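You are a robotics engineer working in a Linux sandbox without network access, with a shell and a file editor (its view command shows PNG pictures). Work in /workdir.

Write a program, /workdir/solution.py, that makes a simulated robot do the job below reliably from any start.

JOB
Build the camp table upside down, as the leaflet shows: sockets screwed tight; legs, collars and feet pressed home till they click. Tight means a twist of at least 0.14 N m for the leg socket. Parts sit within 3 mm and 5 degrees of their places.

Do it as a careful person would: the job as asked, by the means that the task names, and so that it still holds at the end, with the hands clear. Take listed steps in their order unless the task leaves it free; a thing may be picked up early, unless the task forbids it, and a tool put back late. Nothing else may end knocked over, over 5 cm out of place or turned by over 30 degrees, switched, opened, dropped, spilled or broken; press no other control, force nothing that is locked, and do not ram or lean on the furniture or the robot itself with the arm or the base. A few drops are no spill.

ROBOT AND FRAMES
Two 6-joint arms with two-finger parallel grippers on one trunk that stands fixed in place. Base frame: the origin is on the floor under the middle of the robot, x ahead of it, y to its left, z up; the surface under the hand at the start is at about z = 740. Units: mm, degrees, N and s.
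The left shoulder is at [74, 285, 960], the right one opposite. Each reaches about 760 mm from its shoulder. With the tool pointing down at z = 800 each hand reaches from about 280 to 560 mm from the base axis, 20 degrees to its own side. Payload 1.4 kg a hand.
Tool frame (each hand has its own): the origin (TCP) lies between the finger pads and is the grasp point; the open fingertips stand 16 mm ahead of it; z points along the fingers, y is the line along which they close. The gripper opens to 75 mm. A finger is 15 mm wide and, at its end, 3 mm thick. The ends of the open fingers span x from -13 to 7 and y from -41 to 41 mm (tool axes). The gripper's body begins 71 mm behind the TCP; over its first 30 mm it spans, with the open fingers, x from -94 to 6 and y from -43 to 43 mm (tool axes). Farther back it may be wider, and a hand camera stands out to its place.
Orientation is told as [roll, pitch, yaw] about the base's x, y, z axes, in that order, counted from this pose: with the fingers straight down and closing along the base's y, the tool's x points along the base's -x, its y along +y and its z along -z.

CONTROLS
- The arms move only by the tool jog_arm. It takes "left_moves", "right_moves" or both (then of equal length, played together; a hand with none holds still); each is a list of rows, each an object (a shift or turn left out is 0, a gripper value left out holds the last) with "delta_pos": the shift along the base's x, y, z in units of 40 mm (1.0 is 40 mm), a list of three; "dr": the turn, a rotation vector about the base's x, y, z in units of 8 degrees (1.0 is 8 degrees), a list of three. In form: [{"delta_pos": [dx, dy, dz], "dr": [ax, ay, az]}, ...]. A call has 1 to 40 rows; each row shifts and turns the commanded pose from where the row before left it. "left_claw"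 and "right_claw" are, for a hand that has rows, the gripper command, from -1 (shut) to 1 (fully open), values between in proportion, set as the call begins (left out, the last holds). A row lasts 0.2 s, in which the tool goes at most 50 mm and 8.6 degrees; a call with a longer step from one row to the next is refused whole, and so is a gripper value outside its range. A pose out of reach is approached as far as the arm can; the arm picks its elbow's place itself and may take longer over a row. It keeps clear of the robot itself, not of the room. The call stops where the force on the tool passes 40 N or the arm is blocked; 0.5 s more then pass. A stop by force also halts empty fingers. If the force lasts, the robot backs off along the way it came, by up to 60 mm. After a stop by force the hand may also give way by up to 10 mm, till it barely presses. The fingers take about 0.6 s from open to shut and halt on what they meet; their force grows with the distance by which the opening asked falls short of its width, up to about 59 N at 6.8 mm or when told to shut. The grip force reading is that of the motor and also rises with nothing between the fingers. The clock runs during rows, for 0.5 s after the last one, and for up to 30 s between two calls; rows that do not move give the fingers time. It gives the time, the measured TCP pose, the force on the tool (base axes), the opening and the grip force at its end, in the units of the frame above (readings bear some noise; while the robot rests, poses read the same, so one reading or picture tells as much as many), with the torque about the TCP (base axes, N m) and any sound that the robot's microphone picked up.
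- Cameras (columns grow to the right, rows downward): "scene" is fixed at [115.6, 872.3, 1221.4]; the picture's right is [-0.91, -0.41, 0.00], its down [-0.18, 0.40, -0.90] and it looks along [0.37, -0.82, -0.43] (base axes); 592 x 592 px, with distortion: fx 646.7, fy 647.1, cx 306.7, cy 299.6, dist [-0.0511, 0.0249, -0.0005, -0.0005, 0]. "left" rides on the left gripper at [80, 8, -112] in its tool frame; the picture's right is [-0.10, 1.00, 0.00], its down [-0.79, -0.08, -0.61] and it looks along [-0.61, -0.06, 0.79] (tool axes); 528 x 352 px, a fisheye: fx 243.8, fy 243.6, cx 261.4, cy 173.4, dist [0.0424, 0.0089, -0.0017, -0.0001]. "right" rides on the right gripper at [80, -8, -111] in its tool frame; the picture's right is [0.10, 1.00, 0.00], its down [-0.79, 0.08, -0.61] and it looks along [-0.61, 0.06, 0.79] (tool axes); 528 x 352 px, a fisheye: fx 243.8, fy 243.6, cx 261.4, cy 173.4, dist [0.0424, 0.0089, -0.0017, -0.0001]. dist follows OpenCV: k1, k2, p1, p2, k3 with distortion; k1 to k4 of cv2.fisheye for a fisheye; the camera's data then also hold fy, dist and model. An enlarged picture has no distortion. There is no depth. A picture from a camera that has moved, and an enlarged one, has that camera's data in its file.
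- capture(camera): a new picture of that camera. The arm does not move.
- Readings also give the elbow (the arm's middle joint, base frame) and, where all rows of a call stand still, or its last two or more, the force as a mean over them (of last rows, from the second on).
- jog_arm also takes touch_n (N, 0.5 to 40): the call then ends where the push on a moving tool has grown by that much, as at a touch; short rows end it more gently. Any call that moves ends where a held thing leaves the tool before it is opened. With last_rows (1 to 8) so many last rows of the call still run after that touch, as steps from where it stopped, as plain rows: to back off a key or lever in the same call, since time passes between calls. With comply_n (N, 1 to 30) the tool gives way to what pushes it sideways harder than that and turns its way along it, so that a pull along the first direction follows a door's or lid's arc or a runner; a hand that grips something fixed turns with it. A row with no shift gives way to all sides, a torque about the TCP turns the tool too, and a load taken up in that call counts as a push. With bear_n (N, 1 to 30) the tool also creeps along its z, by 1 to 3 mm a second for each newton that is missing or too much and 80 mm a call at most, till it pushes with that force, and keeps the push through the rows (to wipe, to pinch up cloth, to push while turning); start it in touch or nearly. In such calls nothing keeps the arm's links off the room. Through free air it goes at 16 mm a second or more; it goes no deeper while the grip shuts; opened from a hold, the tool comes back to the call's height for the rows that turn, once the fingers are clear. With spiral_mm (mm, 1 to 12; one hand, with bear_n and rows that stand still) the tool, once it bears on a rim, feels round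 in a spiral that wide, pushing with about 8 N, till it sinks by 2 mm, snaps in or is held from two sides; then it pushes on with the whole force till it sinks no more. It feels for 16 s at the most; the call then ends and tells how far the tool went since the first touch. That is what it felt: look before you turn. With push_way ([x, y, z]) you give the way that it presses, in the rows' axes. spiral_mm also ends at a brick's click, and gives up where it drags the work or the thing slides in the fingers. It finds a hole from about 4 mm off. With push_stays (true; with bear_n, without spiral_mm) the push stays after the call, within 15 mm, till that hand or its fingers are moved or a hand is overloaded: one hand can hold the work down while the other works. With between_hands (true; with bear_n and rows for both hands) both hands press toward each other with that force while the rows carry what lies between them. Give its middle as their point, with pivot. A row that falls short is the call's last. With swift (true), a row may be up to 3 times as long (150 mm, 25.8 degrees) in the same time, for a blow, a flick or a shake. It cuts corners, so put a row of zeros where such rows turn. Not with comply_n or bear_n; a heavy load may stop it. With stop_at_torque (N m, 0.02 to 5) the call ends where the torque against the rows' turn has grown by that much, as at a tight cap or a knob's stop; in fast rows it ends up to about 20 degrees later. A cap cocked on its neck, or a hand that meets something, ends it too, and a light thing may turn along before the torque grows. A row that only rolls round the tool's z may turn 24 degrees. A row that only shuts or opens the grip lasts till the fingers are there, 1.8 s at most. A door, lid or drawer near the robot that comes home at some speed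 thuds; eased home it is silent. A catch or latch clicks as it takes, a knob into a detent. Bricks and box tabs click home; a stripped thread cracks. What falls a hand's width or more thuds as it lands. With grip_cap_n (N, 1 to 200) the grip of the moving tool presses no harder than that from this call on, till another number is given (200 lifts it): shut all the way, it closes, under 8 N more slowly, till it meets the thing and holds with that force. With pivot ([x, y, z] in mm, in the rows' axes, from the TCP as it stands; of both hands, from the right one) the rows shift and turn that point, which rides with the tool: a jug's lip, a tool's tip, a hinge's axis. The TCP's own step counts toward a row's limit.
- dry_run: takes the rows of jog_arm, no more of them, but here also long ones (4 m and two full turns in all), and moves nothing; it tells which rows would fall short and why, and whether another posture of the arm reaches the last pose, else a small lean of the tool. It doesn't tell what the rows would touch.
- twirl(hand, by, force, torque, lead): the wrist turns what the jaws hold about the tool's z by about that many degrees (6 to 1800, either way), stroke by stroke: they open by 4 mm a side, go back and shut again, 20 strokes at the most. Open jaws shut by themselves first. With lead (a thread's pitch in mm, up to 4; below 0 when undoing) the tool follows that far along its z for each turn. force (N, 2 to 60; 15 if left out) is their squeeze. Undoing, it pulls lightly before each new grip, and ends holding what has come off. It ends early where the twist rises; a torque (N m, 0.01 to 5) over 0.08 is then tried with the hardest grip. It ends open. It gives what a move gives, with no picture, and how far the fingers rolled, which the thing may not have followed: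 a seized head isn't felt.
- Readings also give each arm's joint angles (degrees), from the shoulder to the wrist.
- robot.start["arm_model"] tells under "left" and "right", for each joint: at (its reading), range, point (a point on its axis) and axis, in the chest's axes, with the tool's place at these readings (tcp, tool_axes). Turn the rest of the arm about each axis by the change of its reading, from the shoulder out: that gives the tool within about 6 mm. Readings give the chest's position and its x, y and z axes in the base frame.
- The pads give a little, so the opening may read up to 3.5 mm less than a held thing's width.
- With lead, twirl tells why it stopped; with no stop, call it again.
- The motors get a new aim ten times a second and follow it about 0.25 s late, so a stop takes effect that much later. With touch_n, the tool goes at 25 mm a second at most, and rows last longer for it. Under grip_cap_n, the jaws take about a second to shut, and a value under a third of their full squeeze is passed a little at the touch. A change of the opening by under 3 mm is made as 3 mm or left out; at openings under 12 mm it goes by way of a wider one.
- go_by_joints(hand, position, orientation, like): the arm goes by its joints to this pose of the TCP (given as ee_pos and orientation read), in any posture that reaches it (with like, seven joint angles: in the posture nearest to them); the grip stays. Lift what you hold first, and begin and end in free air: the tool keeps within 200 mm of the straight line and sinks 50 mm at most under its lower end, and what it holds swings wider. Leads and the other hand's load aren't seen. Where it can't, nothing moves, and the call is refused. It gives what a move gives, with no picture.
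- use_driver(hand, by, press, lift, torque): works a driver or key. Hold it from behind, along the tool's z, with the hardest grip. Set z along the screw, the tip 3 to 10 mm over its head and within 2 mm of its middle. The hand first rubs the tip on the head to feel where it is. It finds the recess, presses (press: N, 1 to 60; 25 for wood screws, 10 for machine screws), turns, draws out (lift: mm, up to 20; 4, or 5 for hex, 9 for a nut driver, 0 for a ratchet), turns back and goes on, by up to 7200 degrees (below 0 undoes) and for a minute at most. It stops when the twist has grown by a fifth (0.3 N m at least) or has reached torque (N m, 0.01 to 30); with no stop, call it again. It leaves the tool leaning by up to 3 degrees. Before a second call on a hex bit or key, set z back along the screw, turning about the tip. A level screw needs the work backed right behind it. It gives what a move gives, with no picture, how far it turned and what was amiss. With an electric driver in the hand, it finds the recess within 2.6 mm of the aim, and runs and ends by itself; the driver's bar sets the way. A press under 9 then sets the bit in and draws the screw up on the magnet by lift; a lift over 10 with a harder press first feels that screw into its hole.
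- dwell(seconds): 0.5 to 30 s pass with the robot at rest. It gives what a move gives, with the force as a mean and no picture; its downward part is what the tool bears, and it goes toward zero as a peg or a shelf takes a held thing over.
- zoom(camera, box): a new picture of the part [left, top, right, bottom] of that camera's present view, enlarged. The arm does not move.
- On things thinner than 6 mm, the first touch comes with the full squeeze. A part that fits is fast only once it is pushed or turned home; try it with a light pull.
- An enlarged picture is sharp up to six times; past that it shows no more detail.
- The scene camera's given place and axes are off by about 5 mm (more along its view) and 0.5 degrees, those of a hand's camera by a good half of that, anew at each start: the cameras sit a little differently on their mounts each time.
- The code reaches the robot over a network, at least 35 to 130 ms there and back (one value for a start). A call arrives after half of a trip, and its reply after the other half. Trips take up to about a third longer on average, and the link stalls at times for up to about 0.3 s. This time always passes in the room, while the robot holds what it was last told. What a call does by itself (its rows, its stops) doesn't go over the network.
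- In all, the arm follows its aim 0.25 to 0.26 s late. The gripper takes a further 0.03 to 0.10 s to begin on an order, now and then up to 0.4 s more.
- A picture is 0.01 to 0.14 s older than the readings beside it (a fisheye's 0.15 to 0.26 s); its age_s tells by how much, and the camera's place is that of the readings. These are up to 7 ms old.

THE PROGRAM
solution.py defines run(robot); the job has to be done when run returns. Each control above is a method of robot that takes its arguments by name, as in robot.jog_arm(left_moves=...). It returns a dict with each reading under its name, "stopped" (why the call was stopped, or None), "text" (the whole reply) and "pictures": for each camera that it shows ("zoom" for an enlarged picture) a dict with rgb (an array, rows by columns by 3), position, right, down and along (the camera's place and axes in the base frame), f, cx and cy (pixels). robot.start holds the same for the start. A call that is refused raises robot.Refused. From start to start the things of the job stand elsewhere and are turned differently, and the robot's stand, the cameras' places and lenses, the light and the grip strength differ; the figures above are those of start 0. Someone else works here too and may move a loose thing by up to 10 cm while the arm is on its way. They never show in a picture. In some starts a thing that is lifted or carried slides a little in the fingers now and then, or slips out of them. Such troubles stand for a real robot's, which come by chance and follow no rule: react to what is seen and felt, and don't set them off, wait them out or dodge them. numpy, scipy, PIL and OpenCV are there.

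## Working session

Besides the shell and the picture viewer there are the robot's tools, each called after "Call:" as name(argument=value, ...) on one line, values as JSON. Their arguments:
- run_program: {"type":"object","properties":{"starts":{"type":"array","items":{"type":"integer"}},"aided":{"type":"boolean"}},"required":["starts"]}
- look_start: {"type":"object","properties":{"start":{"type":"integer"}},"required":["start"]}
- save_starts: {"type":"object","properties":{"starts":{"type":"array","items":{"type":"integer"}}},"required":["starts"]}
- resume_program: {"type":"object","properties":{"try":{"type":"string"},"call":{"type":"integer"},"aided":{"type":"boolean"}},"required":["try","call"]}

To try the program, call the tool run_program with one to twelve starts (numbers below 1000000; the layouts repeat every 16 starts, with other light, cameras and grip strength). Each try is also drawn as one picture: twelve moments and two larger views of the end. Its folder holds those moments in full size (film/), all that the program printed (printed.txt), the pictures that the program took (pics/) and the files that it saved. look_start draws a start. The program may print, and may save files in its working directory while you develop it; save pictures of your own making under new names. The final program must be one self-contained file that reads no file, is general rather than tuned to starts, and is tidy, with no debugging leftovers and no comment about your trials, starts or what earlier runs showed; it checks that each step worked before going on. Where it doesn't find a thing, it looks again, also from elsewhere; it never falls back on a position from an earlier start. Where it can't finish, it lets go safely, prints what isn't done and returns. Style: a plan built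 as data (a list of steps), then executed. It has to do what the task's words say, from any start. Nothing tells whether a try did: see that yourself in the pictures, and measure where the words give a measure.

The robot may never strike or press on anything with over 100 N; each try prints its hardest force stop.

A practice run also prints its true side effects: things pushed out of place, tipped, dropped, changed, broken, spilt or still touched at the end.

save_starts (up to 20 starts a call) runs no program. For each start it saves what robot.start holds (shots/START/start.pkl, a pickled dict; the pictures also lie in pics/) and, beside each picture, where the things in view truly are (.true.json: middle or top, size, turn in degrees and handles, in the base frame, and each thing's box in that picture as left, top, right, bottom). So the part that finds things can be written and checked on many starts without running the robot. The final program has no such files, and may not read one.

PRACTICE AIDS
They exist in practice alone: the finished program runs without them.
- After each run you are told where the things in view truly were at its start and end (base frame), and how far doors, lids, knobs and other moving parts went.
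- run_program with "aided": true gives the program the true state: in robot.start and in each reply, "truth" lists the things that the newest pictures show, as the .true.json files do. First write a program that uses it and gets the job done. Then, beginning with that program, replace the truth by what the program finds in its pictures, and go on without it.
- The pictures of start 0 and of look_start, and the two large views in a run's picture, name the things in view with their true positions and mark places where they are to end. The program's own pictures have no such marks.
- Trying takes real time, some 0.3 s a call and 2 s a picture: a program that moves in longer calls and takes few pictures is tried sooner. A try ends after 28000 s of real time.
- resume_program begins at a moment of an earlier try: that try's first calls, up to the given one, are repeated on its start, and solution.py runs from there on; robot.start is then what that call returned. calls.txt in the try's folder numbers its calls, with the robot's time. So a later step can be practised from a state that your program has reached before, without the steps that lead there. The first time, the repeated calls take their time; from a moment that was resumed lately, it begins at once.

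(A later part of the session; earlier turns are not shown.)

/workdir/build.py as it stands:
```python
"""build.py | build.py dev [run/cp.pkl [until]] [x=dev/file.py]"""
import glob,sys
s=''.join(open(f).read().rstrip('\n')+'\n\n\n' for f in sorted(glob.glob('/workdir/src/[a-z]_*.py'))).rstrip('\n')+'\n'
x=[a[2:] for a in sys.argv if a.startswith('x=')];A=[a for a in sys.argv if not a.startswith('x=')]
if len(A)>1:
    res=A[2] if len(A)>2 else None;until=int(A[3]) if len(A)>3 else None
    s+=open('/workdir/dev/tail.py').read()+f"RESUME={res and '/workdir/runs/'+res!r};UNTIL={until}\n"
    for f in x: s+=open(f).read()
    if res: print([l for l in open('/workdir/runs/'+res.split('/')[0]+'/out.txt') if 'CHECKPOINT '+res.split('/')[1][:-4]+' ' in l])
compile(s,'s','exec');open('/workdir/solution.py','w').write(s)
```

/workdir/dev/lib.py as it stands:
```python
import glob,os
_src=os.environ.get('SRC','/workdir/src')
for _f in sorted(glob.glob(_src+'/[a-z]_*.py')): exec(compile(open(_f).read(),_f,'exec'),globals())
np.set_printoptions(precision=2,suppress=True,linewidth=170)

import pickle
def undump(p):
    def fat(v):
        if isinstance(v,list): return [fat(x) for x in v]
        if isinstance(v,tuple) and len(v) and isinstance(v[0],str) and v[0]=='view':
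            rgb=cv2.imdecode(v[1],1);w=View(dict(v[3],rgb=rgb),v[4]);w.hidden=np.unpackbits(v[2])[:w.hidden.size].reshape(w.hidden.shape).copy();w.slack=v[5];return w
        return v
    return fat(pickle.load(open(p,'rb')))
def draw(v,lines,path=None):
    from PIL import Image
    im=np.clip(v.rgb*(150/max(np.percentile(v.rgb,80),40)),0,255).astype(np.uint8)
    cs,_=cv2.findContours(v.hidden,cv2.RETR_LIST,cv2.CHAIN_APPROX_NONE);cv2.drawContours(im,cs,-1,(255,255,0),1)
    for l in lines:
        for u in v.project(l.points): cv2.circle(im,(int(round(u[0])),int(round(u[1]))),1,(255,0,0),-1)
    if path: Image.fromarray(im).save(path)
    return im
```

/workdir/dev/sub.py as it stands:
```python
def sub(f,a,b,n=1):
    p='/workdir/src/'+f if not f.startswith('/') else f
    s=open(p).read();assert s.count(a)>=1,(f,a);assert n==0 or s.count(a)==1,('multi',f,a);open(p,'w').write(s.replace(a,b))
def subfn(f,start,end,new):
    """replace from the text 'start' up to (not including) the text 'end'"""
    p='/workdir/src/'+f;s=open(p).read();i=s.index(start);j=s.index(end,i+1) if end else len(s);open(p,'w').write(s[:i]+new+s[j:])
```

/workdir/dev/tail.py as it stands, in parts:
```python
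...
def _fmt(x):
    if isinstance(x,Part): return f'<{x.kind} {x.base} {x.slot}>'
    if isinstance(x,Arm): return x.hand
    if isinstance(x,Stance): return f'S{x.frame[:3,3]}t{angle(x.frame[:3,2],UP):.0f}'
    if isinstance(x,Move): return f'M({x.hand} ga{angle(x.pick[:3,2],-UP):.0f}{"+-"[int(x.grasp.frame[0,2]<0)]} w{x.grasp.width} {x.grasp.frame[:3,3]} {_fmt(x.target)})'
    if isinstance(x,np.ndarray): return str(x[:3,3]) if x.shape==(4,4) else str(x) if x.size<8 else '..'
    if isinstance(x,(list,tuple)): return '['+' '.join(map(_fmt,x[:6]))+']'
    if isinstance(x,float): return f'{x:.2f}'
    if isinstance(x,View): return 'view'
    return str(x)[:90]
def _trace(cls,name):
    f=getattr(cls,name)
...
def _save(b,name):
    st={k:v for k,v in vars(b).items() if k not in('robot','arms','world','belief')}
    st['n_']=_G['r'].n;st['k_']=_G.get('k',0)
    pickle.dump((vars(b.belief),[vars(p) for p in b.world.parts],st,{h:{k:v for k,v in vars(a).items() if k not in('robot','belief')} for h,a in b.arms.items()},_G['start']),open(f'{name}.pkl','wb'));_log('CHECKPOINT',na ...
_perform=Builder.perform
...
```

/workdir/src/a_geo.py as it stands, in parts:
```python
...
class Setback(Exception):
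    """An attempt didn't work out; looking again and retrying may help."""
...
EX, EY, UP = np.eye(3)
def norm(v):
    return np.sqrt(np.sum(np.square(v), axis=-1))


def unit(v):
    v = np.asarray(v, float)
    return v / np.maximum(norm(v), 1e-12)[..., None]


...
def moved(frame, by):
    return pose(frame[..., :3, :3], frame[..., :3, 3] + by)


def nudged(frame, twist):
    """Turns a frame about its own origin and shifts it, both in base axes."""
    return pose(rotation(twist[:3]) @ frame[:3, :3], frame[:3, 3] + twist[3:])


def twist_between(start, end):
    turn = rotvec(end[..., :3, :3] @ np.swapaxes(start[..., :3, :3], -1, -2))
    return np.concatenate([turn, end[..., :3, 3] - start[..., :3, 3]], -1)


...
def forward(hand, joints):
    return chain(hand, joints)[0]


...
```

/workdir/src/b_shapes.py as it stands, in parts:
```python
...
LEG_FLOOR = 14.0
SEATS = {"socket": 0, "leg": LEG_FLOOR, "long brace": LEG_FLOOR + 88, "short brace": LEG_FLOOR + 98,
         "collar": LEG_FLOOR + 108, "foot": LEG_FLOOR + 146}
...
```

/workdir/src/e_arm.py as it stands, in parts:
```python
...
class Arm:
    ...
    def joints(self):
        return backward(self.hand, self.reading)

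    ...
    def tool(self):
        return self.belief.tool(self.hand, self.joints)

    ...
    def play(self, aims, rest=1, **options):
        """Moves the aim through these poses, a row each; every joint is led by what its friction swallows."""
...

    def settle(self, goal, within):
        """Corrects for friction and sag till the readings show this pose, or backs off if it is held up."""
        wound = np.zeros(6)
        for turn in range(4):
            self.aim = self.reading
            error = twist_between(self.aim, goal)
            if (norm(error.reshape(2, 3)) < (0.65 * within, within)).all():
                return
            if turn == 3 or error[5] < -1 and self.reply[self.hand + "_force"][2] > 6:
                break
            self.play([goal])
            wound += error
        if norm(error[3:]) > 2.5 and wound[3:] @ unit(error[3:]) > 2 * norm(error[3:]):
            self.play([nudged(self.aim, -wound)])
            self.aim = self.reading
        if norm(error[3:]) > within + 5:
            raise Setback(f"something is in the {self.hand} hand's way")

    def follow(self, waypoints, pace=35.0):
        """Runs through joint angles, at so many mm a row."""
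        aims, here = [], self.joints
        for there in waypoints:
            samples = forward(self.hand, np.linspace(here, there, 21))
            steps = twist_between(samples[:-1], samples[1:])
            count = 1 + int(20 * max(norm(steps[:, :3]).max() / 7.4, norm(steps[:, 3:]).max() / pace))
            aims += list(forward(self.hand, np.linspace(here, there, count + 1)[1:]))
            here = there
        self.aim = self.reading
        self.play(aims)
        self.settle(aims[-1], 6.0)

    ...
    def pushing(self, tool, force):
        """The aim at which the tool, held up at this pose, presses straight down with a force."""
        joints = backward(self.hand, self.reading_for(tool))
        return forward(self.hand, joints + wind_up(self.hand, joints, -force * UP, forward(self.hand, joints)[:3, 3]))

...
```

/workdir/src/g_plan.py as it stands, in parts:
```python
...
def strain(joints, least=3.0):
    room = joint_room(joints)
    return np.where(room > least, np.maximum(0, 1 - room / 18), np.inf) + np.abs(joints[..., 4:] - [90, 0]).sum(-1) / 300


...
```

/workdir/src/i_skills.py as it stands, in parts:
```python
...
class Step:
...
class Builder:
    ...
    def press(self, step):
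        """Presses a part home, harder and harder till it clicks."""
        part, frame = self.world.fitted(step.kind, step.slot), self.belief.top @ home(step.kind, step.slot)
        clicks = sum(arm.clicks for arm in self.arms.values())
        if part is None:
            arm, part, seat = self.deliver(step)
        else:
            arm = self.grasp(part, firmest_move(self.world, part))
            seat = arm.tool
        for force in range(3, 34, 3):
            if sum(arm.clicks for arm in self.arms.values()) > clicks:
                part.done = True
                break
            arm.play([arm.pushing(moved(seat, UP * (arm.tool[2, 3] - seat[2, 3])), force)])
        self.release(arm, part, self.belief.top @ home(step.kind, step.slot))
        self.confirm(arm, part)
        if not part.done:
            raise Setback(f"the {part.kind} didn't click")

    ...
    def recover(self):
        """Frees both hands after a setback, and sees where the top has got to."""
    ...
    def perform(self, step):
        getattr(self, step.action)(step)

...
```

```bash
cd /workdir && cat dev/jog.py; python dev/jog.py 024_start7 539 558; python dev/jog.py 024_start7 604 610
```

```text
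import sys,numpy as np
np.set_printoptions(precision=2,suppress=True,linewidth=170)
L=[l.split() for l in open(f'/workdir/runs/{sys.argv[1]}/jog.txt')]
a,b=int(sys.argv[2]),int(sys.argv[3]);prev={}
for l in L:
    v=np.array(l[4:],float);h=l[1]
    if h in prev and a<=int(l[0])<=b: print(l[0],h[0],l[2][:6],l[3],'dc',v[:6]-prev[h][:6],'dq',v[6:]-prev[h][6:],'lag',v[:6]-v[6:])
    prev[h]=v
539 l follow 17 dc [-39.43 -55.1   31.93  43.72  10.37 -21.95] dq [-39.25 -54.95  32.75  42.48  10.13 -21.82] lag [ 0.33 -0.31  0.27 -0.23  0.83  0.48]
540 r follow 15 dc [ -5.32  29.74 -80.85 103.11 -24.7  -67.22] dq [ -5.19  28.54 -79.9  102.06 -24.44 -66.94] lag [-0.25  0.47 -0.6   0.92 -0.42 -0.51]
542 r slide 5 dc [ 1.76  3.56  0.46 -5.34  0.26  1.97] dq [ 1.1   4.   -1.07 -3.9  -0.17  1.18] lag [ 0.41  0.03  0.93 -0.52  0.01  0.28]
543 r settle 2 dc [ 0.41 -1.03  1.88 -0.84  0.49  0.49] dq [ 0.51 -0.45  2.75 -1.27  0.35  0.4 ] lag [ 0.31 -0.55  0.06 -0.09  0.15  0.37]
544 r settle 2 dc [-0.37  0.27 -1.81  0.91 -0.65  0.09] dq [-0.14  0.14 -3.21  1.53 -0.36  0.34] lag [ 0.08 -0.42  1.46 -0.71 -0.14  0.12]
545 r settle 2 dc [ 0.27 -0.22  2.23 -1.58  0.74 -0.55] dq [ 0.12  0.45  2.31 -1.42  0.31 -0.35] lag [ 0.23 -1.09  1.38 -0.87  0.29 -0.08]
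546 l ease 2 dc [0. 0. 0. 0. 0. 0.] dq [0.02 0.01 0.02 0.04 0.08 0.02] lag [ 0.31 -0.32  0.25 -0.27  0.75  0.46]
547 r ease 2 dc [0. 0. 0. 0. 0. 0.] dq [ 0.   -0.04  0.09 -0.04  0.    0.01] lag [ 0.23 -1.05  1.29 -0.83  0.29 -0.09]
548 r grip 3 dc [0. 0. 0. 0. 0. 0.] dq [0. 0. 0. 0. 0. 0.] lag [ 0.23 -1.05  1.29 -0.83  0.29 -0.09]
549 r slide 5 dc [-2.12 -2.92 -2.01  5.9  -0.8  -2.09] dq [-1.81 -3.44 -0.3   4.75 -0.4  -2.04] lag [-0.08 -0.53 -0.42  0.32 -0.11 -0.14]
550 r grip 3 dc [0. 0. 0. 0. 0. 0.] dq [ 0.08 -0.11 -0.3   0.04  0.1   0.08] lag [-0.16 -0.42 -0.12  0.28 -0.21 -0.22]
551 r follow 2 dc [-0.24  0.83 -1.44  0.93 -0.09 -0.05] dq [-0.27 -0.06 -0.51  0.35 -0.06 -0.28] lag [-0.13  0.47 -1.05  0.86 -0.24  0.01]
553 r slide 5 dc [ 2.17  3.14  0.53 -5.27  0.78  2.65] dq [ 1.88  3.38 -0.47 -4.32  0.15  2.48] lag [ 0.16  0.23 -0.05 -0.09  0.39  0.18]
554 r settle 2 dc [ 0.03 -0.81  1.38 -0.37  0.12 -0.44] dq [ 0.02 -0.41  1.72 -0.52  0.27 -0.32] lag [ 0.17 -0.17 -0.39  0.06  0.24  0.06]
555 r settle 2 dc [ 0.01  0.92 -1.36  0.67 -0.68  0.49] dq [-0.01  0.84 -2.51  1.18 -0.27  0.09] lag [ 0.19 -0.09  0.76 -0.45 -0.17  0.46]
556 r settle 2 dc [ 0.02 -1.21  2.09 -1.51  0.63  0.1 ] dq [ 0.13 -1.1   3.15 -2.22  0.41  0.51] lag [ 0.08 -0.2  -0.3   0.26  0.05  0.05]
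557 r grip 3 dc [0. 0. 0. 0. 0. 0.] dq [-0.05 -0.29  0.16 -0.1  -0.03  0.07] lag [ 0.13  0.09 -0.46  0.36  0.08 -0.02]
558 r twist 20 dc [  9.79  -0.01   0.39  -0.18  55.57 133.82] dq [  9.9   -0.33   0.74  -0.79  55.07 133.31] lag [ 0.02  0.41 -0.81  0.97  0.58  0.49]
604 r screw 20 dc [ -10.02   -0.35    0.51    0.53  -55.02 -134.68] dq [  -9.82    0.43   -1.53    2.05  -54.09 -134.26] lag [-0.27 -0.11  1.04 -0.57 -0.25 -0.26]
605 r slide 2 dc [0. 0. 0. 0. 0. 0.] dq [ 0.   -0.05  0.05 -0.01  0.    0.01] lag [-0.27 -0.06  0.99 -0.56 -0.25 -0.27]
606 r settle 2 dc [-0.42  0.06  1.21 -1.37 -1.23 -0.39] dq [-0.45  0.35  1.02 -0.95 -1.24 -0.62] lag [-0.24 -0.35  1.18 -0.98 -0.24 -0.04]
607 r settle 2 dc [ 0.27 -0.98 -0.75  0.49  0.05  0.53] dq [ 0.12 -0.57 -1.17  1.11  0.09  0.08] lag [-0.09 -0.76  1.6  -1.6  -0.28  0.41]
608 r settle 2 dc [-0.31  0.99  1.28 -1.38 -0.12  0.15] dq [-0.21  0.55  0.88 -1.09 -0.2   0.09] lag [-0.19 -0.32  2.   -1.89 -0.2   0.47]
609 r grip 3 dc [0. 0. 0. 0. 0. 0.] dq [-0.04  0.16  0.45 -0.81 -0.03  0.32] lag [-0.15 -0.48  1.55 -1.08 -0.17  0.15]
610 r twist 20 dc [ 10.53   1.18  -3.37   2.13  56.42 134.56] dq [ 10.27   0.61  -1.79   1.13  54.9  134.32] lag [ 0.11  0.09 -0.03 -0.08  1.35  0.39]
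```

```bash
cd /workdir && cat > dev/t12.py <<'E'
exec(open('/workdir/dev/lib.py').read())
import sys
rows=[]
for run in sys.argv[1:]:
    L=[l.split() for l in open(f'/workdir/runs/{run}/jog.txt')];prev={}
    for l in L:
        v=np.array(l[4:],float);h=l[1]
        if h in prev and l[2] in('settle',):
            dc=twist_between(forward(h,prev[h][:6]),forward(h,v[:6]));dq=twist_between(forward(h,prev[h][6:]),forward(h,v[6:]))
            rows.append(np.r_[v[8],v[7],(dq-dc)[3:],v[:6]-v[6:]])
        prev[h]=v
R=np.array(rows)
for lo,hi in((20,40),(40,50),(50,60),(60,80),(80,100),(100,180)):
    k=(R[:,0]>=lo)&(R[:,0]<hi)
    if k.any(): print(lo,hi,k.sum(),'rms',np.sqrt((R[k,2:5]**2).mean(0)),'lag sd',R[k,5:].std(0))
E
python dev/t12.py 022_start7 023_start7 024_start7; sed -n 38,46p runs/024_start7/jog.txt
```

```text
20 40 17 rms [2.35 1.59 5.52] lag sd [0.19 0.7  1.01 0.72 0.25 0.24]
40 50 43 rms [1.91 1.28 4.92] lag sd [0.23 0.51 1.08 0.76 0.28 0.21]
50 60 21 rms [1.22 1.61 4.13] lag sd [0.16 0.39 0.36 0.31 0.23 0.19]
60 80 30 rms [1.56 1.22 3.9 ] lag sd [0.19 0.55 0.43 0.34 0.3  0.23]
80 100 23 rms [3.15 2.25 4.09] lag sd [0.35 0.83 0.71 0.52 0.36 0.24]
100 180 19 rms [2.19 1.45 4.64] lag sd [0.25 0.5  0.45 0.29 0.24 0.16]
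544 right settle 2 9.85 66.26 42.45 56.85 60.01 -67.84 9.77 66.68 40.99 57.56 60.15 -67.96
545 right settle 2 10.12 66.04 44.68 55.27 60.75 -68.39 9.89 67.13 43.30 56.14 60.46 -68.31
546 left ease 2 -9.19 -6.69 94.14 85.76 83.23 -48.71 -9.50 -6.37 93.89 86.03 82.48 -49.17
547 right ease 2 10.12 66.04 44.68 55.27 60.75 -68.39 9.89 67.09 43.39 56.10 60.46 -68.30
548 right grip 3 10.12 66.04 44.68 55.27 60.75 -68.39 9.89 67.09 43.39 56.10 60.46 -68.30
549 right slide 5 8.00 63.12 42.67 61.17 59.95 -70.48 8.08 63.65 43.09 60.85 60.06 -70.34
550 right grip 3 8.00 63.12 42.67 61.17 59.95 -70.48 8.16 63.54 42.79 60.89 60.16 -70.26
551 right follow 2 7.76 63.95 41.23 62.10 59.86 -70.53 7.89 63.48 42.28 61.24 60.10 -70.54
553 right slide 5 9.93 67.09 41.76 56.83 60.64 -67.88 9.77 66.86 41.81 56.92 60.25 -68.06
```

```bash
cd /workdir && cat > /tmp/e.py <<'E'
exec(open('/workdir/dev/sub.py').read())
subfn('e_arm.py','    def settle(self','    def follow(self','''    def settle(self, goal, within):
        """Corrects for friction and sag till the readings show this pose, or backs off if it is held up."""
        wound = np.zeros(6)
        for turn in range(7):
            self.aim = self.reading
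            error = twist_between(self.aim, goal)
            if (norm(error.reshape(2, 3)) < np.multiply((0.65, 1), within + 0.6 * max(0, turn - 2))).all():
                return
            stuck = norm(error[3:]) > 2.5 and wound[3:] @ unit(error[3:]) > max(8, 2 * norm(error[3:]))
            if stuck or error[5] < -1 and self.reply[self.hand + "_force"][2] > 6:
                self.play([nudged(self.aim, -wound)])
                self.aim = self.reading
                if norm(error[3:]) > within + 4:
                    raise Setback(f"something is in the {self.hand} hand's way")
                return
            self.play([nudged(self.aim, error * (0.7 if turn else 1))])
            wound += error * (0.7 if turn else 1)

''')
sub('g_plan.py','''    return np.where(room > least, np.maximum(0, 1 - room / 18), np.inf) + np.abs(joints[..., 4:] - [90, 0]).sum(-1) / 300''',
'''    awkward = np.abs(joints[..., 4:] - [90, 0]).sum(-1) / 300 + np.maximum(0, 65 - joints[..., 2]) / 60
    return np.where(room > least, np.maximum(0, 1 - room / 18), np.inf) + awkward''')
sub('/workdir/dev/tail.py',"{h:{k:v for k,v in vars(a).items() if k not in('robot','belief')}","{h:{k:v for k,v in vars(a).items() if k not in('robot','belief','grasp')}")
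sub('/workdir/dev/tail.py',"    if isinstance(x,View): return 'view'","    if isinstance(x,View): return 'view'\n    if isinstance(x,Fit): return f'fit q{x.quality:.2f}'\n    if isinstance(x,Step): return f'{x.kind}/{x.slot}'")
sub('i_skills.py','''        for force in range(3, 34, 3):
            if sum(arm.clicks for arm in self.arms.values()) > clicks:
                part.done = True
                break
            arm.play([arm.pushing(moved(seat, UP * (arm.tool[2, 3] - seat[2, 3])), force)])
''','''        for force in range(3, 37, 3):
            part.done = sum(arm.clicks for arm in self.arms.values()) > clicks
            if part.done or force > 33:
                break
            arm.play([arm.pushing(moved(seat, UP * (arm.tool[2, 3] - seat[2, 3])), force)])
''')
E
python /tmp/e.py && cat > dev/x3.py <<'E'
def _build(self,steps):
    SEATS['short brace']=LEG_FLOOR+88
    for step in [Step('leg',1,'press'),Step('leg',3,'press'),Step('short brace',1,'thread'),Step('collar',1,'press'),Step('foot',1,'press'),Step('collar',3,'press'),Step('foot',3,'press')]:
        for _ in range(2):
            try: self.perform(step);break
            except Setback as s: print(s);self.recover()
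Builder.build=_build
E
python build.py dev 022_start7/cp02.pkl x=dev/x3.py
```

```text
['[431 828] CHECKPOINT cp02 pics 76 cpu 36\n']
```

Call:
resume_program(try="022_start7", call=492)

```text
start 7: the program ran to its end; ended at 1082 s after 181 calls; force stops 0; side effects: none; picture: runs/025_start7/film.png
truly, at the start (base frame, mm): long brace middle [535.0, 335.0, 763.0], turned 0.0 degrees; short brace middle [535.0, 219.0, 763.0], turned 0.0 degrees; long brace middle [535.0, 277.0, 763.0], turned 0.0 degrees; short brace middle [535.0, 161.0, 763.0], turned 0.0 degrees; leg socket middle [565.0, -507.0, 754.0], turned 122.0 degrees; table leg middle [650.0, -262.0, 831.0], turned -90.0 degrees; lock collar middle [492.0, -247.0, 757.0], turned 143.0 degrees; rubber foot middle [542.0, -251.0, 762.0], turned -130.0 degrees; leg socket middle [341.0, -123.0, 760.0], turned -165.0 degrees; table leg middle [650.0, -319.0, 831.0], turned -90.0 degrees; lock collar middle [378.0, -238.0, 757.0], turned -111.0 degrees; rubber foot middle [617.0, -314.0, 762.0], turned 3.0 degrees; leg socket middle [356.0, -310.0, 754.0], turned 74.0 degrees; table leg middle [650.0, -376.0, 831.0], turned -90.0 degrees; lock collar middle [486.0, -398.0, 757.0], turned -3.0 degrees; rubber foot middle [565.0, -376.0, 762.0], turned -90.0 degrees
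truly, at the end (base frame, mm): long brace middle [535.0, 335.0, 763.0], turned 0.0 degrees; short brace middle [535.0, 219.0, 763.0], turned 0.0 degrees; long brace middle [535.0, 277.0, 763.0], turned 0.0 degrees; short brace middle [515.0, 20.0, 765.0], turned -1.0 degrees; leg socket middle [565.0, -507.0, 754.0], turned 122.0 degrees; table leg middle [597.0, 100.0, 855.0], turned -52.0 degrees; lock collar middle [430.0, -219.0, 757.0], turned 144.0 degrees; rubber foot middle [542.0, -251.0, 762.0], turned -130.0 degrees; leg socket middle [597.0, 100.0, 777.0], turned -136.0 degrees; table leg middle [427.0, 101.0, 855.0], turned -40.0 degrees; lock collar middle [378.0, -238.0, 757.0], turned -111.0 degrees; rubber foot middle [617.0, -314.0, 762.0], turned 3.0 degrees; leg socket middle [356.0, -310.0, 754.0], turned 74.0 degrees; table leg middle [650.0, -376.0, 831.0], turned -90.0 degrees; lock collar middle [489.0, -394.0, 757.0], turned -7.0 degrees; rubber foot middle [565.0, -376.0, 762.0], turned -90.0 degrees
```

```bash
cd /workdir && W=200 dev/o 025_start7 0 9999 all | grep -v -e ' obs ' -e '\. grip' -e 'survey' -e ' = ' | head -150
```

```text
[492 0] CHECKPOINT cp04 pics 0 cpu 1
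[492 0] perform leg/1
[492 0] press leg/1
[492 0] deliver leg/1
[492 0] grasp <leg board None> M(right ga60+ w16 [-8.2 0. 60.4] S[605. 93.5 770.9]t0)
[496 839] relocate right <leg board None>
[497 839] fit leg [ 647.7 -275.7 751. ] tilt 0.1 q0.65 n181 moved [-0. 0.1 0. 1.5 -1.2 0.1]
[501 844] place right <leg right None> S[605. 93.5 770.9]t0
[503 849] measure_hold right <leg right None>
[504 849] fit leg [599.5 89.7 870.6] tilt 2.0 q0.81 n93 moved [ 1.5 -1.4 0.1 0. 0.4 -1.1]
[505 850] gauge right <leg right None> [<socket top 1>]
[509 854] fit socket [606.5 92.8 796.6] tilt 0.0 q0.97 n119 moved [ 0. 0. -0. 0.8 2.1 -0.6]
[509 854] fit socket [607. 91.8 798.5] tilt 0.0 q0.95 n136 moved [ 0. -0. 0. 1.4 1. 1.4]
[509 854] fit leg [601.8 89.4 812.7] tilt 1.8 q0.94 n183 moved [-1.1 1.3 0.3 -3.5 -2.7 1.2]
[509 854] sd [ 2.1 2.1 14.8 1.8 1.8 4.3] eyes [-103. -91. 53.] [-207. 227. 144.]
[513 859] seek [601. 87.7 857.1]
[514 860] . seek [602. 86.8 857.2] lag [-0.5 0.3 0.1 -1. 1. -3.7] F [-0.2 -0.4 -0.1] Mz -0.03 w 14.8
[515 861] . seek [600.8 87.5 854.6] lag [-0.7 0.5 0.1 -2. -0.4 -5.6] F [-0.8 0.2 0. ] Mz 0.01 w 14.8
[516 862] . seek [600.1 87.2 852. ] lag [-0.9 1.2 0.2 -2.9 -1.4 -7.5] F [-1.1 -0.1 0.5] Mz -0.02 w 14.8
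[517 863] . seek [600.8 87.9 854.5] lag [-0.2 0.2 0.2 -0.5 0.4 -3.5] F [-0.5 -1.1 -0.6] Mz 0.02 w 14.8
[517 863] lower [601. 87.7 831.1] -1
[519 866] . press [595.5 82.5 841.2] lag [ -2.4 3.1 0.2 -7.5 -4.6 -20.5] F [0.1 0.7 0.6] Mz 0.03 w 14.8
[520 867] . press [593.6 82.2 832.2] lag [ -5.6 7.2 0.2 -20.7 -15.8 -55.3] F [-1.5 -1.4 6.3] Mz -0.01 w 14.8 heard: snap
[521 868] . press [593.1 82.3 829.5] lag [ -8.8 11.4 0.2 -37.3 -28.9 -90.9] F [-4.1 -4.1 12. ] Mz 0.01 w 14.8
[522 870] . press [595.5 83.6 835.1] lag [0. 0. 0. 0. 0. 0.] F [-0.7 -0.5 -0.6] Mz 0.02 w 14.8 stops so far: 1 stopped in row 2 (right hand): the arm was blocked; the commanded pose is now the measure
[522 870] SETBACK the right arm was stopped: stopped in row 2 (right hand): the arm was blocked; the commanded pose is now the measured one
the right arm was stopped: stopped in row 2 (right hand): the arm was blocked; the commanded pose is now the measured one
[522 870] recover
[523 871] . ease [482.1 217.7 912.1] lag [ 0. 0. -0.1 0.2 0. 0.2] F [-0.5 0.9 0.3] Mz -0.01 w 43.5 stops so far: 1
[525 874] . slide [468.1 234. 943.9] lag [-0.3 0.1 -0.1 -0.3 -1.5 -2.3] F [-0.7 -0.4 -0.5] Mz 0.03 w 74.6 stops so far: 1
[526 875] . ease [595.5 83.4 834.6] lag [ 0.1 -0.1 -0. 0. 0.2 0.5] F [-1.3 -1.3 0.9] Mz -0.08 w 14.8 stops so far: 1
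[526 875] release right <leg right 1> [598.9 86.7 774.6]
[527 876] . ease [596.4 82.8 835. ] lag [ 0.1 -0.1 0.1 -0.9 0.6 -0.4] F [-1.4 -0.1 1.8] Mz -0.01 w 14.8 stops so far: 1
[529 879] . slide [569. 63. 842.5] lag [ 0.6 -1. -0.2 2.1 1.3 10.8] F [1.1 1.8 0.3] Mz -0.04 w 29.8 stops so far: 1
[529 879] perform leg/1
[529 879] press leg/1
[529 879] grasp <leg top 1> M(left ga40+ w16 [-6.1 0. 86.3] S[598.9 86.7 774.6]t1)
[531 886] . follow [ 284.4 -258.5 1051.4] lag [-0.5 0.3 0.4 0.7 -1.7 -3.3] F [ 1.1 -0.1 0.3] Mz -0.01 w 29.8 stops so far: 1
[532 888] . follow [575.5 92.3 886.5] lag [ 0.3 0.3 -0.3 -2.8 2.1 2.5] F [ 3. -1.5 0.1] Mz -0.03 w 30.1 stops so far: 1
[534 890] . slide [580.5 93.5 876.5] lag [-0.2 -0.3 -0. 1.8 -1.6 -0.1] F [-1.8 0.6 0.7] Mz 0.03 w 30.1 stops so far: 1
[535 891] . slide [595.7 87.9 863.8] lag [ 0.1 0.3 -0. -1.3 1. -2.8] F [0.2 0.4 0.9] Mz 0.0 w 30.1 stops so far: 1
[536 892] . settle [593.1 90.9 857.6] lag [-0.2 -0.4 -0.2 1.5 -1.8 3.3] F [0.2 0.8 1. ] Mz 0.01 w 30.1 stops so far: 1
[537 893] . settle [593.8 88.3 860.2] lag [-0.2 -0.1 0.5 0.2 1.2 -0.3] F [-0.4 -0.4 0.8] Mz 0.01 w 30.1 stops so far: 1
[539 896] . press [594.1 90.6 859.7] lag [ 1.1 3.2 -0.2 -11.8 2.9 -17.5] F [-1.2 -0.3 3.4] Mz -0.01 w 14.5 stops so far: 1
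[540 897] . press [593.7 90.4 859.3] lag [ 2.1 6.4 -0.1 -24.1 7.5 -35.3] F [-1.2 0.3 8.3] Mz 0.08 w 14.5 stops so far: 1
[541 898] . press [593.6 92.3 858.4] lag [ 3.3 9.8 -0.2 -37.4 10.4 -51.2] F [-4.4 1.2 9.1] Mz 0.16 w 14.5 stops so far: 1
[542 899] . press [592.8 91.3 858.2] lag [ 4.2 13.2 -0.3 -50.7 16.3 -67.2] F [-1.3 -0.2 15.8] Mz 0.14 w 14.5 stops so far: 1
[543 900] . press [591.8 92.3 857.6] lag [ 5.2 16.2 -0.4 -64. 20.4 -81.4] F [-1.4 -0.8 16.1] Mz 0.04 w 14.5 stops so far: 1
[544 901] . press [590.7 92.5 856.8] lag [ 6.4 19.6 -0.5 -77.9 25.6 -94.5] F [-3.2 0.4 21. ] Mz 0.1 w 14.5 stops so far: 1
[545 902] . press [596. 90.6 860.4] lag [0. 0. 0. 0. 0. 0.] F [ 2.5 -2.1 -0.1] Mz 0.14 w 14.5 stops so far: 2 stopped in row 2 (left hand): the arm was blocked; the commanded pose is now the measured 
[545 902] SETBACK the left arm was stopped: stopped in row 2 (left hand): the arm was blocked; the commanded pose is now the measured one
the left arm was stopped: stopped in row 2 (left hand): the arm was blocked; the commanded pose is now the measured one
[545 902] recover
[546 903] . ease [595.7 90.6 860.1] lag [ 0.1 -0. -0. 0.2 0.1 0.3] F [ 1.8 -1.1 0.6] Mz 0.04 w 14.5 stops so far: 2
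[546 903] release left <leg left 1> [601.2 89. 774.5]
[547 904] . ease [595.1 88.8 860.7] lag [ 0. 0.1 0.1 0.6 1.7 -0.6] F [ 6.9 -2.6 0.9] Mz 0.02 w 14.5 stops so far: 2
[549 907] . slide [565.3 98.9 879.3] lag [-0.7 -1.9 0.2 7. -3.1 6.7] F [-1.4 1.5 -0.8] Mz 0.02 w 29.6 stops so far: 2
[550 908] . ease [ 284.5 -258.4 1051.1] lag [ 0.1 -0.1 -0. 0. 0. 0.3] F [ 0. 0.1 -0.7] Mz -0.03 w 29.8 stops so far: 2
[550 908] CHECKPOINT cp06 pics 8 cpu 10
[550 908] perform leg/3
[550 908] press leg/3
[550 908] deliver leg/3
[550 908] grasp <leg board None> M(right ga40+ w16 [-6.1 0. 86.3] S[435.4 97.1 771.1]t0)
[552 914] . follow [ 303.9 344.2 1059.6] lag [-0. 0.4 -0.5 -1.7 1. -1.9] F [2.1 0.2 1.6] Mz 0.0 w 29.6 stops so far: 2
[553 917] . follow [ 617. -332.3 865.6] lag [ 0.1 -0.3 0.2 -1.8 0.7 -0.5] F [-2.8 -0.5 0.3] Mz 0.01 w 29.8 stops so far: 2
[554 917] relocate right <leg board None>
[555 917] fit leg [ 646.8 -332.6 751.4] tilt 0.2 q0.53 n211 moved [ 0.2 0.1 0. 2.4 -0.5 0.2]
[556 919] . slide [ 627.4 -331.9 852.1] lag [-0.1 0.3 0.1 0.7 -0.5 0.8] F [-1.7 1. -0.3] Mz 0.05 w 29.8 stops so far: 2
[557 920] . slide [ 641.5 -331.4 837.5] lag [ 0.2 0.2 -0.2 -0.6 -1.3 0.1] F [-2.7 0.9 0.5] Mz 0.01 w 29.8 stops so far: 2
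[559 923] . slide [ 641.8 -333.3 868.8] lag [-0.2 -0.7 0.1 0.2 1.3 3.1] F [-0.7 0.4 -1.4] Mz -0.03 w 14.6 stops so far: 2
[559 923] place right <leg right None> S[435.4 97.1 771.1]t0
[560 928] . follow [429.8 93.4 902.1] lag [-0.3 0.2 0.1 2. -0.4 -5. ] F [-0.3 -0.6 0.1] Mz 0.03 w 14.6 stops so far: 2
[561 928] measure_hold right <leg right None>
[562 928] fit leg [429.8 96.3 902.1] tilt 0.7 q0.74 n115 moved [ 0.1 0. 0. -0.2 0.2 -1.6]
[563 930] . slide [430.6 90.8 893.7] lag [ 0.7 -0.5 -0. 1.2 1.6 5.1] F [-0.8 -0.6 -0.1] Mz -0.01 w 14.6 stops so far: 2
[564 931] . settle [434.6 94.8 900. ] lag [-0.5 0.5 -0. -2.7 -2.3 -1.5] F [-1.9 -1.2 -1.1] Mz -0.02 w 14.6 stops so far: 2
[565 932] . settle [430.8 92.4 897.6] lag [ 0.3 -0.3 -0.1 1.8 0.8 1.5] F [-0.1 0.5 -1. ] Mz -0.02 w 14.6 stops so far: 2
[565 932] gauge right <leg right None> [<socket top 3>]
[567 935] . follow [313.3 221.1 912.4] lag [ 0.2 -0.3 0.3 -1.6 -1.2 0.5] F [ 1.1 -1. -0.5] Mz 0.05 w 29.6 stops so far: 2
[569 935] fit socket [432.9 93.5 798.1] tilt 0.0 q0.81 n112 moved [ 0. -0. 0. -1.4 -2.4 0.8]
[569 935] fit socket [432.8 94.7 798.7] tilt 0.0 q0.93 n128 moved [-0. 0. -0. -1.5 -1.2 1.4]
[569 935] fit leg [434.2 97.4 810.7] tilt 0.5 q1.00 n268 moved [-0.2 0.2 -0.6 0.9 1. 0.6]
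[569 935] sd [ 1.2 1. 14.6 1.6 1.8 4.4] eyes [ -81. -102. 120.] [-208. 224. 146.]
[570 937] . slide [431.3 90.5 890. ] lag [-0.2 0.2 0.1 -1.5 0.4 -2.2] F [2.4 3.8 0.2] Mz 0.02 w 14.6 stops so far: 2
[571 938] . settle [430. 90.8 886.7] lag [ 0. 0.1 -0.1 -0.1 0.1 1.1] F [-0.2 0.3 0. ] Mz 0.03 w 14.6 stops so far: 2
[571 938] seek [429.8 90.9 884.3]
[572 939] . seek [429.9 91.4 881.4] lag [ 0.2 0. -0.1 -0.1 -0.5 -0.5] F [-0.5 -0.3 0.2] Mz -0.01 w 14.6 stops so far: 2
[573 940] . seek [428.8 90.4 877.9] lag [-0.2 0. 0.1 -0.1 -0.9 0.2] F [-0.4 -0.2 0. ] Mz 0.01 w 14.6 stops so far: 2
[574 941] . seek [429.3 91.1 875.7] lag [ 0.2 -0.3 0.1 0.5 -0.1 1.3] F [-0.3 -0.1 0.6] Mz -0.03 w 14.6 stops so far: 2
[574 941] lower [429.8 90.9 858.3] -1
[575 942] . slide [429.3 90.5 869.9] lag [ 0.2 -0.3 0.2 0.6 0.5 -0.8] F [-0.4 0.1 -0.2] Mz -0.03 w 14.6 stops so far: 2
[576 943] . slide [429.1 91.5 862.6] lag [ 0.1 -0.2 0.1 0.8 -0.5 -1.5] F [0.7 0.1 1.3] Mz 0.01 w 14.6 stops so far: 2
[577 944] . slide [429.5 91.4 862.3] lag [ 0.1 -0.2 0.1 0.3 -0.4 -5.9] F [-0.3 -0.7 3.8] Mz 0.03 w 14.6 stops so far: 2
[578 945] . slide [429.8 91.4 862.2] lag [-0.1 -0. 0.2 -0. -0.3 -8.8] F [-0.6 -1. 6.4] Mz 0.02 w 14.6 stops so far: 2
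[579 946] . press [429.3 90.3 861.9] lag [ -3. 2.6 0.1 -9.1 -10.3 -19.7] F [-0.3 -0.8 2.5] Mz 0.0 w 14.6 stops so far: 2
[580 948] . press [428.5 90.3 860.6] lag [ -6. 5.2 -0.1 -18.5 -22. -37.7] F [-1.9 -1.9 4.6] Mz -0.01 w 14.6 stops so far: 2
[581 948] . press [428.6 89. 859. ] lag [ -9.1 7.7 -0.1 -29.6 -33.1 -55. ] F [-1.6 -1. 9.1] Mz -0.03 w 14.6 stops so far: 2
[582 950] . press [427.8 88.6 857.6] lag [-12. 10.3 -0.2 -40.3 -45.7 -71.4] F [ 0. -0.1 13.6] Mz -0.01 w 14.6 stops so far: 2
[583 950] . press [426.5 88.4 855.6] lag [-15. 12.8 -0.1 -51. -59. -85.8] F [-0.3 -0.2 16.4] Mz -0.05 w 14.6 heard: snap stops so far: 2
[584 952] . press [428.4 92.1 861.5] lag [0. 0. 0. 0. 0. 0.] F [ 0.6 0.3 -1. ] Mz 0.08 w 14.6 stops so far: 3 stopped in row 2 (right hand): the arm was blocked; the commanded pose is now the measured
[584 952] SETBACK the right arm was stopped: stopped in row 2 (right hand): the arm was blocked; the commanded pose is now the measured one
the right arm was stopped: stopped in row 2 (right hand): the arm was blocked; the commanded pose is now the measured one
[584 952] recover
[585 953] . ease [312.2 221.7 911.4] lag [ 0. -0. 0.1 0.5 0.4 0.2] F [-0.6 -0.4 -0.1] Mz 0.0 w 29.6 stops so far: 3
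[587 956] . slide [298.4 237.7 940. ] lag [-0.5 -0.2 0. -0.6 -1.4 0.9] F [ 0.2 -0.3 -0.2] Mz 0.0 w 29.6 stops so far: 3
[588 957] . ease [428.5 91.8 861.3] lag [ 0. 0.1 0.1 -0.1 0.3 0.2] F [-0.9 -0.8 1.5] Mz 0.04 w 14.6 stops so far: 3
[588 957] release right <leg right 3> [433. 97.8 774.2]
[589 958] . ease [428.6 91.7 861.3] lag [ 0. 0.1 0.1 -0.1 0. 0. ] F [0.4 0.4 2.4] Mz 0.02 w 14.6 stops so far: 3
[591 961] . slide [409.1 70.3 881.6] lag [ 1.1 -1.1 -0.2 3.9 3.7 7.1] F [0.8 1.7 0.1] Mz -0.01 w 29.6 stops so far: 3
[591 961] perform leg/3
[591 961] press leg/3
[591 961] grasp <leg top 3> M(left ga10+ w12 [ -1.6 0. 106.4] S[433. 97.8 774.2]t0)
[593 968] . follow [ 285.6 -259.1 1049.1] lag [-0.5 0.5 -0. -0.7 -0.9 -0.8] F [-0.7 0.3 -0.5] Mz -0.01 w 29.6 stops so far: 3
[593 968] SETBACK no clear path for the left arm
no clear path for the left arm
[593 968] recover
[594 971] . ease [299. 240.1 939.3] lag [-0.3 -0.5 -0.3 -0.2 -2.1 1.1] F [-0.5 -0.7 0.6] Mz 0.02 w 26.5 stops so far: 3
[596 974] . slide [283.4 252.8 970.6] lag [-0.2 0.3 -0. 1.5 1.9 -1.5] F [ 0.2 -0.3 -0.7] Mz -0.02 w 29.6 stops so far: 3
[597 975] . ease [ 285.6 -258.9 1049.1] lag [ 0.1 -0. 0. 0. -0.2 0. ] F [-0.2 1.1 0.7] Mz -0.03 w 29.6 stops so far: 3
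[597 975] CHECKPOINT cp11 pics 15 cpu 19
[597 975] perform short brace/1
[597 975] thread short brace/1
[597 975] deliver short brace/1
[597 975] grasp <short brace board None> M(left ga30+ w7 [-4.5 0. 12.9] S[519.2 93. 859.3]t0)
[599 979] . follow [519.2 151.1 800.3] lag [ 0.1 -0.4 0.1 -0.4 0.9 1.9] F [-1.5 1.1 0.9] Mz -0.02 w 20.6 stops so far: 3
[600 979] relocate left <short brace board None>
[601 979] fit short brace [541. 153.7 757.7] tilt 0.6 q0.72 n322 moved [ 0.1 0.6 0.7 -0.5 3.1 0.1]
[602 981] . slide [526.6 154.5 788.7] lag [ 0. 0. -0.1 0.2 -0.7 -0.6] F [-0.3 0. 0.7] Mz -0.03 w 20.6 stops so far: 3
[603 983] . slide [537.5 152.6 770.6] lag [-0.1 -0.2 -0.1 -0.8 1. -0.1] F [-1.6 1.4 0.4] Mz 0.03 w 20.6 stops so far: 3
[605 986] . slide [538.9 154.8 801.7] lag [-0. -0.3 0.2 0.8 -1.2 3.5] F [-0.5 0.3 -0.4] Mz 0.01 w 7.7 stops so far: 3
[605 986] place left <short brace left None> S[519.2 93. 859.3]t0
[606 989] . follow [516.1 91.4 965.1] lag [ 0. 0.8 -0.1 -0.7 1.6 -3.4] F [-1.5 0.6 0.1] Mz -0.02 w 7.7 stops so far: 3
[607 989] measure_hold left <short brace left None>
[608 989] fit short brace [516.4 92.5 968. ] tilt 1.8 q0.78 n246 moved [ 0.1 -1. -0.1 0.3 0.3 1.4]
[609 991] . slide [514.5 94.1 958. ] lag [-0.1 -0.6 -0.1 1.1 -1.4 2.5] F [1.8 0.2 0.4] Mz 0.0 w 7.7 stops so far: 3
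[610 992] . settle [516.9 91. 961.8] lag [ 0.3 0.5 0.2 -1.6 1.6 -0.9] F [-4.6 1.8 -2. ] Mz -0.06 w 7.7 stops so far: 3
[610 992] gauge left <short brace left None> [<leg top 1> <leg top 3>]
[611 995] . follow [ 389.3 -36.1 1068.4] lag [ 0.7 -0.5 -0.3 1.1 0.3 2.2] F [-0.5 -2. 0.1] Mz 0.01 w 29.6 stops so far: 3
[614 995] fit leg [600.8 87. 934.3] tilt 0.6 q0.91 n125 moved [-0. -0. -0. -1.2 -0.4 -0.2]
[614 995] fit leg [432.1 93.9 934.9] tilt 0.3 q0.62 n138 moved [-0. -0. 0. -1.1 -1.8 0.9]
[614 995] fit short brace [519.8 91.6 950. ] tilt 1.3 q0.83 n271 moved [ 0.3 -0.9 -0.7 -1.2 0.4 -0.3]
[614 995] sd [ 4.7 2. 3.3 8.1 10.2 6.8] eyes [-215. -226. 120.] [-215. -225. 119.]
[615 998] . follow [ 481.6 -48.9 1025.6] lag [-0.4 0.3 0.3 -1.3 0.6 -1.5] F [-1.7 -0.6 -0.8] Mz -0.01 w 29.6 stops so far: 3
[618 998] fit leg [600.8 87. 934.3] tilt 0.6 q0.91 n125 moved [-0. -0. -0. -1.2 -0.4 -0.2]
[618 998] fit leg [432.1 93.9 934.9] tilt 0.3 q0.62 n138 moved [-0. -0. 0. -1.1 -1.8 0.9]
[618 998] fit leg [602.8 86.9 935.5] tilt 0.6 q0.83 n124 moved [-0. -0. 0. 0.9 -0.4 1. ]
[618 998] fit leg [431.4 99.1 933.8] tilt 0.3 q0.93 n127 moved [ 0. 0. -0. -1.8 3.5 -0.2]
[618 998] fit short brace [519.3 90.9 949.5] tilt 1.3 q0.72 n523 moved [-0.3 -0.7 -0.5 -1.6 -0.3 -0.8]
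[618 998] sd [3.1 0.9 1.6 3.1 4.6 3.5] eyes [-215. -226. 121.] [-215. -224. 120.] [ -65. -266. 51.] [ -62. -270. 52.]
[619 1006] . follow [319.1 39.5 982.2] lag [-0.4 -0.1 -0. 1.6 -0.9 1.5] F [ 0.3 -0.3 1.3] Mz 0.04 w 29.6 stops so far: 3
```

```bash
cd /workdir && W=170 dev/o 025_start7 619 9999 all | sed 's/stops so far: [0-9]*//' | grep -v -e ' obs ' -e '\. grip' -e 'survey' -e ' = ' -e '\. follow' -e '\. slide' -e '\. settle' -e '\. ease'| head -120; ls runs/025_start7/dbg | tr '\n' ' '; grep -h -i -m3 snap runs/025_start7/*.txt | cut -c1-300
```

```text
[622 1006] fit leg [600.9 87.1 934.3] tilt 0.6 q0.90 n125 moved [-0. -0. -0. -1.2 -0.4 -0.2]
[622 1006] fit leg [432.1 93.9 934.9] tilt 0.3 q0.62 n137 moved [-0. -0. 0. -1.2 -1.9 1. ]
[622 1006] fit leg [602.9 87. 935.5] tilt 0.6 q0.83 n124 moved [-0. -0. 0. 0.8 -0.5 1. ]
[622 1006] fit leg [431.4 99.2 933.8] tilt 0.3 q0.93 n127 moved [ 0. 0. -0. -1.9 3.4 -0.2]
[622 1006] fit leg [602.7 88.4 933.2] tilt 0.6 q0.67 n109 moved [ 0. 0. -0. 0.6 0.9 -1.2]
[622 1006] fit leg [432.3 92.2 934. ] tilt 0.3 q0.83 n115 moved [-0. -0. -0. -1. -3.6 0. ]
[622 1006] fit short brace [519.6 91.3 949.8] tilt 1.1 q0.53 n715 moved [-0.3 -0.5 -0.5 -1.5 -0.1 -0.4]
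[622 1006] sd [3.5 0.7 1.1 2.3 2.6 2.7] eyes [-215. -226. 121.] [-215. -224. 119.] [ -65. -266. 51.] [ -62. -270. 52.] [-326. -94. 34.] [-324. -90. 33.]
[626 1012] fit leg [600.9 87.1 934.3] tilt 0.6 q0.90 n125 moved [-0. -0. -0. -1.2 -0.4 -0.2]
[626 1012] fit leg [432.1 93.9 934.9] tilt 0.3 q0.62 n137 moved [-0. -0. 0. -1.2 -1.9 1. ]
[626 1012] fit leg [602.9 87. 935.5] tilt 0.6 q0.83 n124 moved [-0. -0. 0. 0.8 -0.5 1. ]
[626 1012] fit leg [431.4 99.2 933.8] tilt 0.3 q0.93 n127 moved [ 0. 0. -0. -1.9 3.4 -0.2]
[626 1012] fit leg [602.7 88.4 933.2] tilt 0.6 q0.67 n109 moved [ 0. 0. -0. 0.6 0.9 -1.2]
[626 1012] fit leg [432.3 92.2 934. ] tilt 0.3 q0.83 n115 moved [-0. -0. -0. -1. -3.6 0. ]
[626 1012] fit leg [603.8 86.9 932.8] tilt 0.6 q0.60 n106 moved [-0. -0. 0. 1.7 -0.6 -1.6]
[626 1012] fit leg [432.7 92. 933. ] tilt 0.3 q0.75 n117 moved [-0. -0. -0. -0.6 -3.8 -1. ]
[626 1012] fit short brace [519.9 91.6 950. ] tilt 1.1 q0.55 n948 moved [ 0.2 -0.6 -0.7 -1.1 0.3 -0.2]
[626 1012] sd [2.9 0.5 0.9 1.8 2.2 2.3] eyes [-215. -226. 120.] [-215. -225. 119.] [ -65. -267. 50.] [ -63. -271. 52.] [-326. -95. 34.] [-325. -90. 32.] [-195. -205. -44.
[626 1012] SETBACK the short brace and its seat can't be made out
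the short brace and its seat can't be made out
[626 1012] recover
[628 1016] put_away left <short brace left None>
[628 1016] set_down left <short brace left None> S[516.7 11.8 867.5]t0
[628 1016] place left <short brace left None> S[516.7 11.8 867.5]t0
[631 1023] measure_hold left <short brace left None>
[632 1023] fit short brace [509.7 12.4 914.2] tilt 0.3 q0.75 n278 moved [ 0. -0.1 0.2 0. 0.3 -0. ]
[634 1026] lower [512.7 11. 879.2] -1
[636 1028] release left <short brace left None> [516.7 11.5 867.7]
[640 1033] perform short brace/1
[640 1033] thread short brace/1
[640 1033] deliver short brace/1
[640 1033] grasp <short brace top None> M(left ga30+ w7 [-4.5 0. 12.9] S[519.5 91.5 859.2]t0)
[643 1036] relocate left <short brace top None>
[644 1036] fit short brace [516.1 9.2 867.9] tilt 0.8 q0.14 n338 moved [-0.3 -0.8 -0.6 -0.5 -2.2 0.1]
[644 1036] SETBACK a short brace isn't where it was
a short brace isn't where it was
[644 1036] recover
[648 1041] CHECKPOINT cp12 pics 35 cpu 34
[648 1041] perform collar/1
[648 1041] press collar/1
[648 1041] deliver collar/1
[648 1041] grasp <collar board None> M(right ga0+ w22 [-0. 0. 18.8] S[ 428.1 -227. 751.3]t0)
[652 1056] relocate right <collar board None>
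[653 1056] fit collar [ 490.3 -255.4 756.6] tilt 0.8 q0.83 n119 moved [-0.6 -0.4 -0. -0.3 0.2 -1.4]
[658 1063] set_down right <collar right None> S[ 428.1 -227. 751.3]t0
[658 1063] place right <collar right None> S[ 428.1 -227. 751.3]t0
[660 1065] measure_hold right <collar right None>
[661 1065] fit collar [ 426.4 -226.7 805.8] tilt 1.0 q0.98 n64 moved [ 0.3 -0.8 -0. 0. 0.4 -0.7]
[665 1070] lower [ 428.8 -226.4 771.8] -1
[666 1071] release right <collar right None> [ 428.7 -226. 751.7]
[669 1075] grasp <collar board None> M(left ga50+ w22 [-7.3 0. 18.2] S[602.7 90.3 880.4]t0)
[671 1079] SETBACK no clear path for the left arm
no clear path for the left arm
[671 1079] recover
[673 1082] SETBACK a pose is out of the left arm's reach
[673 1082] CRASH ~~~~~~~~~~~~^^
 File "solution.py", line 983, in back_off
 self.slide(self.tool @ shift(z=-BACK_OFF))
 ~~~~~~~~~~^^^^^^^^^^^^^^^^^^^^^^^^^^^^^^^^
 File "solution.py", line 924, in slide
 File "solution.py", line 919, in reading_for
 raise Setback(f"a pose is out of the {self.hand} arm's reach")
<run_path>.Setback: a pose is out of the left arm's reach

[673 1082] END pics 39 cpu 43
0497_relocate_leg_1_0.jpg 0503_obs.jpg 0504_measure_hold_leg_2_0.jpg 0509_anchored_socket_3_0.jpg 0509_anchored_socket_4_0.jpg 0509_gauge_leg_5_0.jpg 0509_gauge_leg_5_1.jpg 0555_relocate_leg_6_0.jpg 0562_measure_hold_leg_7_0.jpg 0569_anchored_socket_8_0.jpg 0569_anchored_socket_9_0.jpg 0569_gauge_leg_10_0.jpg 0569_gauge_leg_10_1.jpg 0601_relocate_shortbrace_11_0.jpg 0608_measure_hold_shortbrace_12_0.jpg 0614_anchored_leg_13_0.jpg 0614_anchored_leg_14_0.jpg 0614_gauge_shortbrace_15_0.jpg 0614_gauge_shortbrace_15_1.jpg 0616_obs.jpg 0618_anchored_leg_16_0.jpg 0618_anchored_leg_17_0.jpg 0618_anchored_leg_18_0.jpg 0618_anchored_leg_19_0.jpg 0618_gauge_shortbrace_20_0.jpg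 0618_gauge_shortbrace_20_1.jpg 0618_gauge_shortbrace_20_2.jpg 0618_gauge_shortbrace_20_3.jpg 0622_anchored_leg_21_0.jpg 0622_anchored_leg_22_0.jpg 0622_anchored_leg_23_0.jpg 0622_anchored_leg_24_0.jpg 0622_anchored_leg_25_0.jpg 0622_anchored_leg_26_0.jpg 0622_gauge_shortbrace_27_0.jpg 0622_gauge_shortbrace_27_1.jpg 0622_gauge_shortbrace_27_2.jpg 0622_gauge_shortbrace_27_3.jpg 0622_gauge_shortbrace_27_4.jpg 0622_gauge_shortbrace_27_5.jpg 0624_obs.jpg 0626_anchored_leg_28_0.jpg 0626_anchored_leg_29_0.jpg 0626_anchored_leg_30_0.jpg 0626_anchored_leg_31_0.jpg 0626_anchored_leg_32_0.jpg 0626_anchored_leg_33_0.jpg 0626_anchored_leg_34_0.jpg 0626_anchored_leg_35_0.jpg 0626_gauge_shortbrace_36_0.jpg 0626_gauge_shortbrace_36_1.jpg 0626_gauge_shortbrace_36_2.jpg 0626_gauge_shortbrace_36_3.jpg 0626_gauge_shortbrace_36_4.jpg 0626_gauge_shortbrace_36_5.jpg 0626_gauge_shortbrace_36_6.jpg 0626_gauge_shortbrace_36_7.jpg 0632_measure_hold_shortbrace_37_0.jpg 0644_relocate_shortbrace_38_0.jpg 0653_refine_collar_39_0.jpg 0661_measure_hold_collar_40_0.jpg [520 867]     . press [593.6  82.2 832.2] lag [ -5.6   7.2   0.2 -20.7 -15.8 -55.3] F [-1.5 -1.4  6.3] Mz -0.01 w 14.8 heard: snap
[583 950]     . press [426.5  88.4 855.6] lag [-15.   12.8  -0.1 -51.  -59.  -85.8] F [-0.3 -0.2 16.4] Mz -0.05 w 14.6 heard: snap stops so far: 2
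```

View /workdir/runs/025_start7/film.png

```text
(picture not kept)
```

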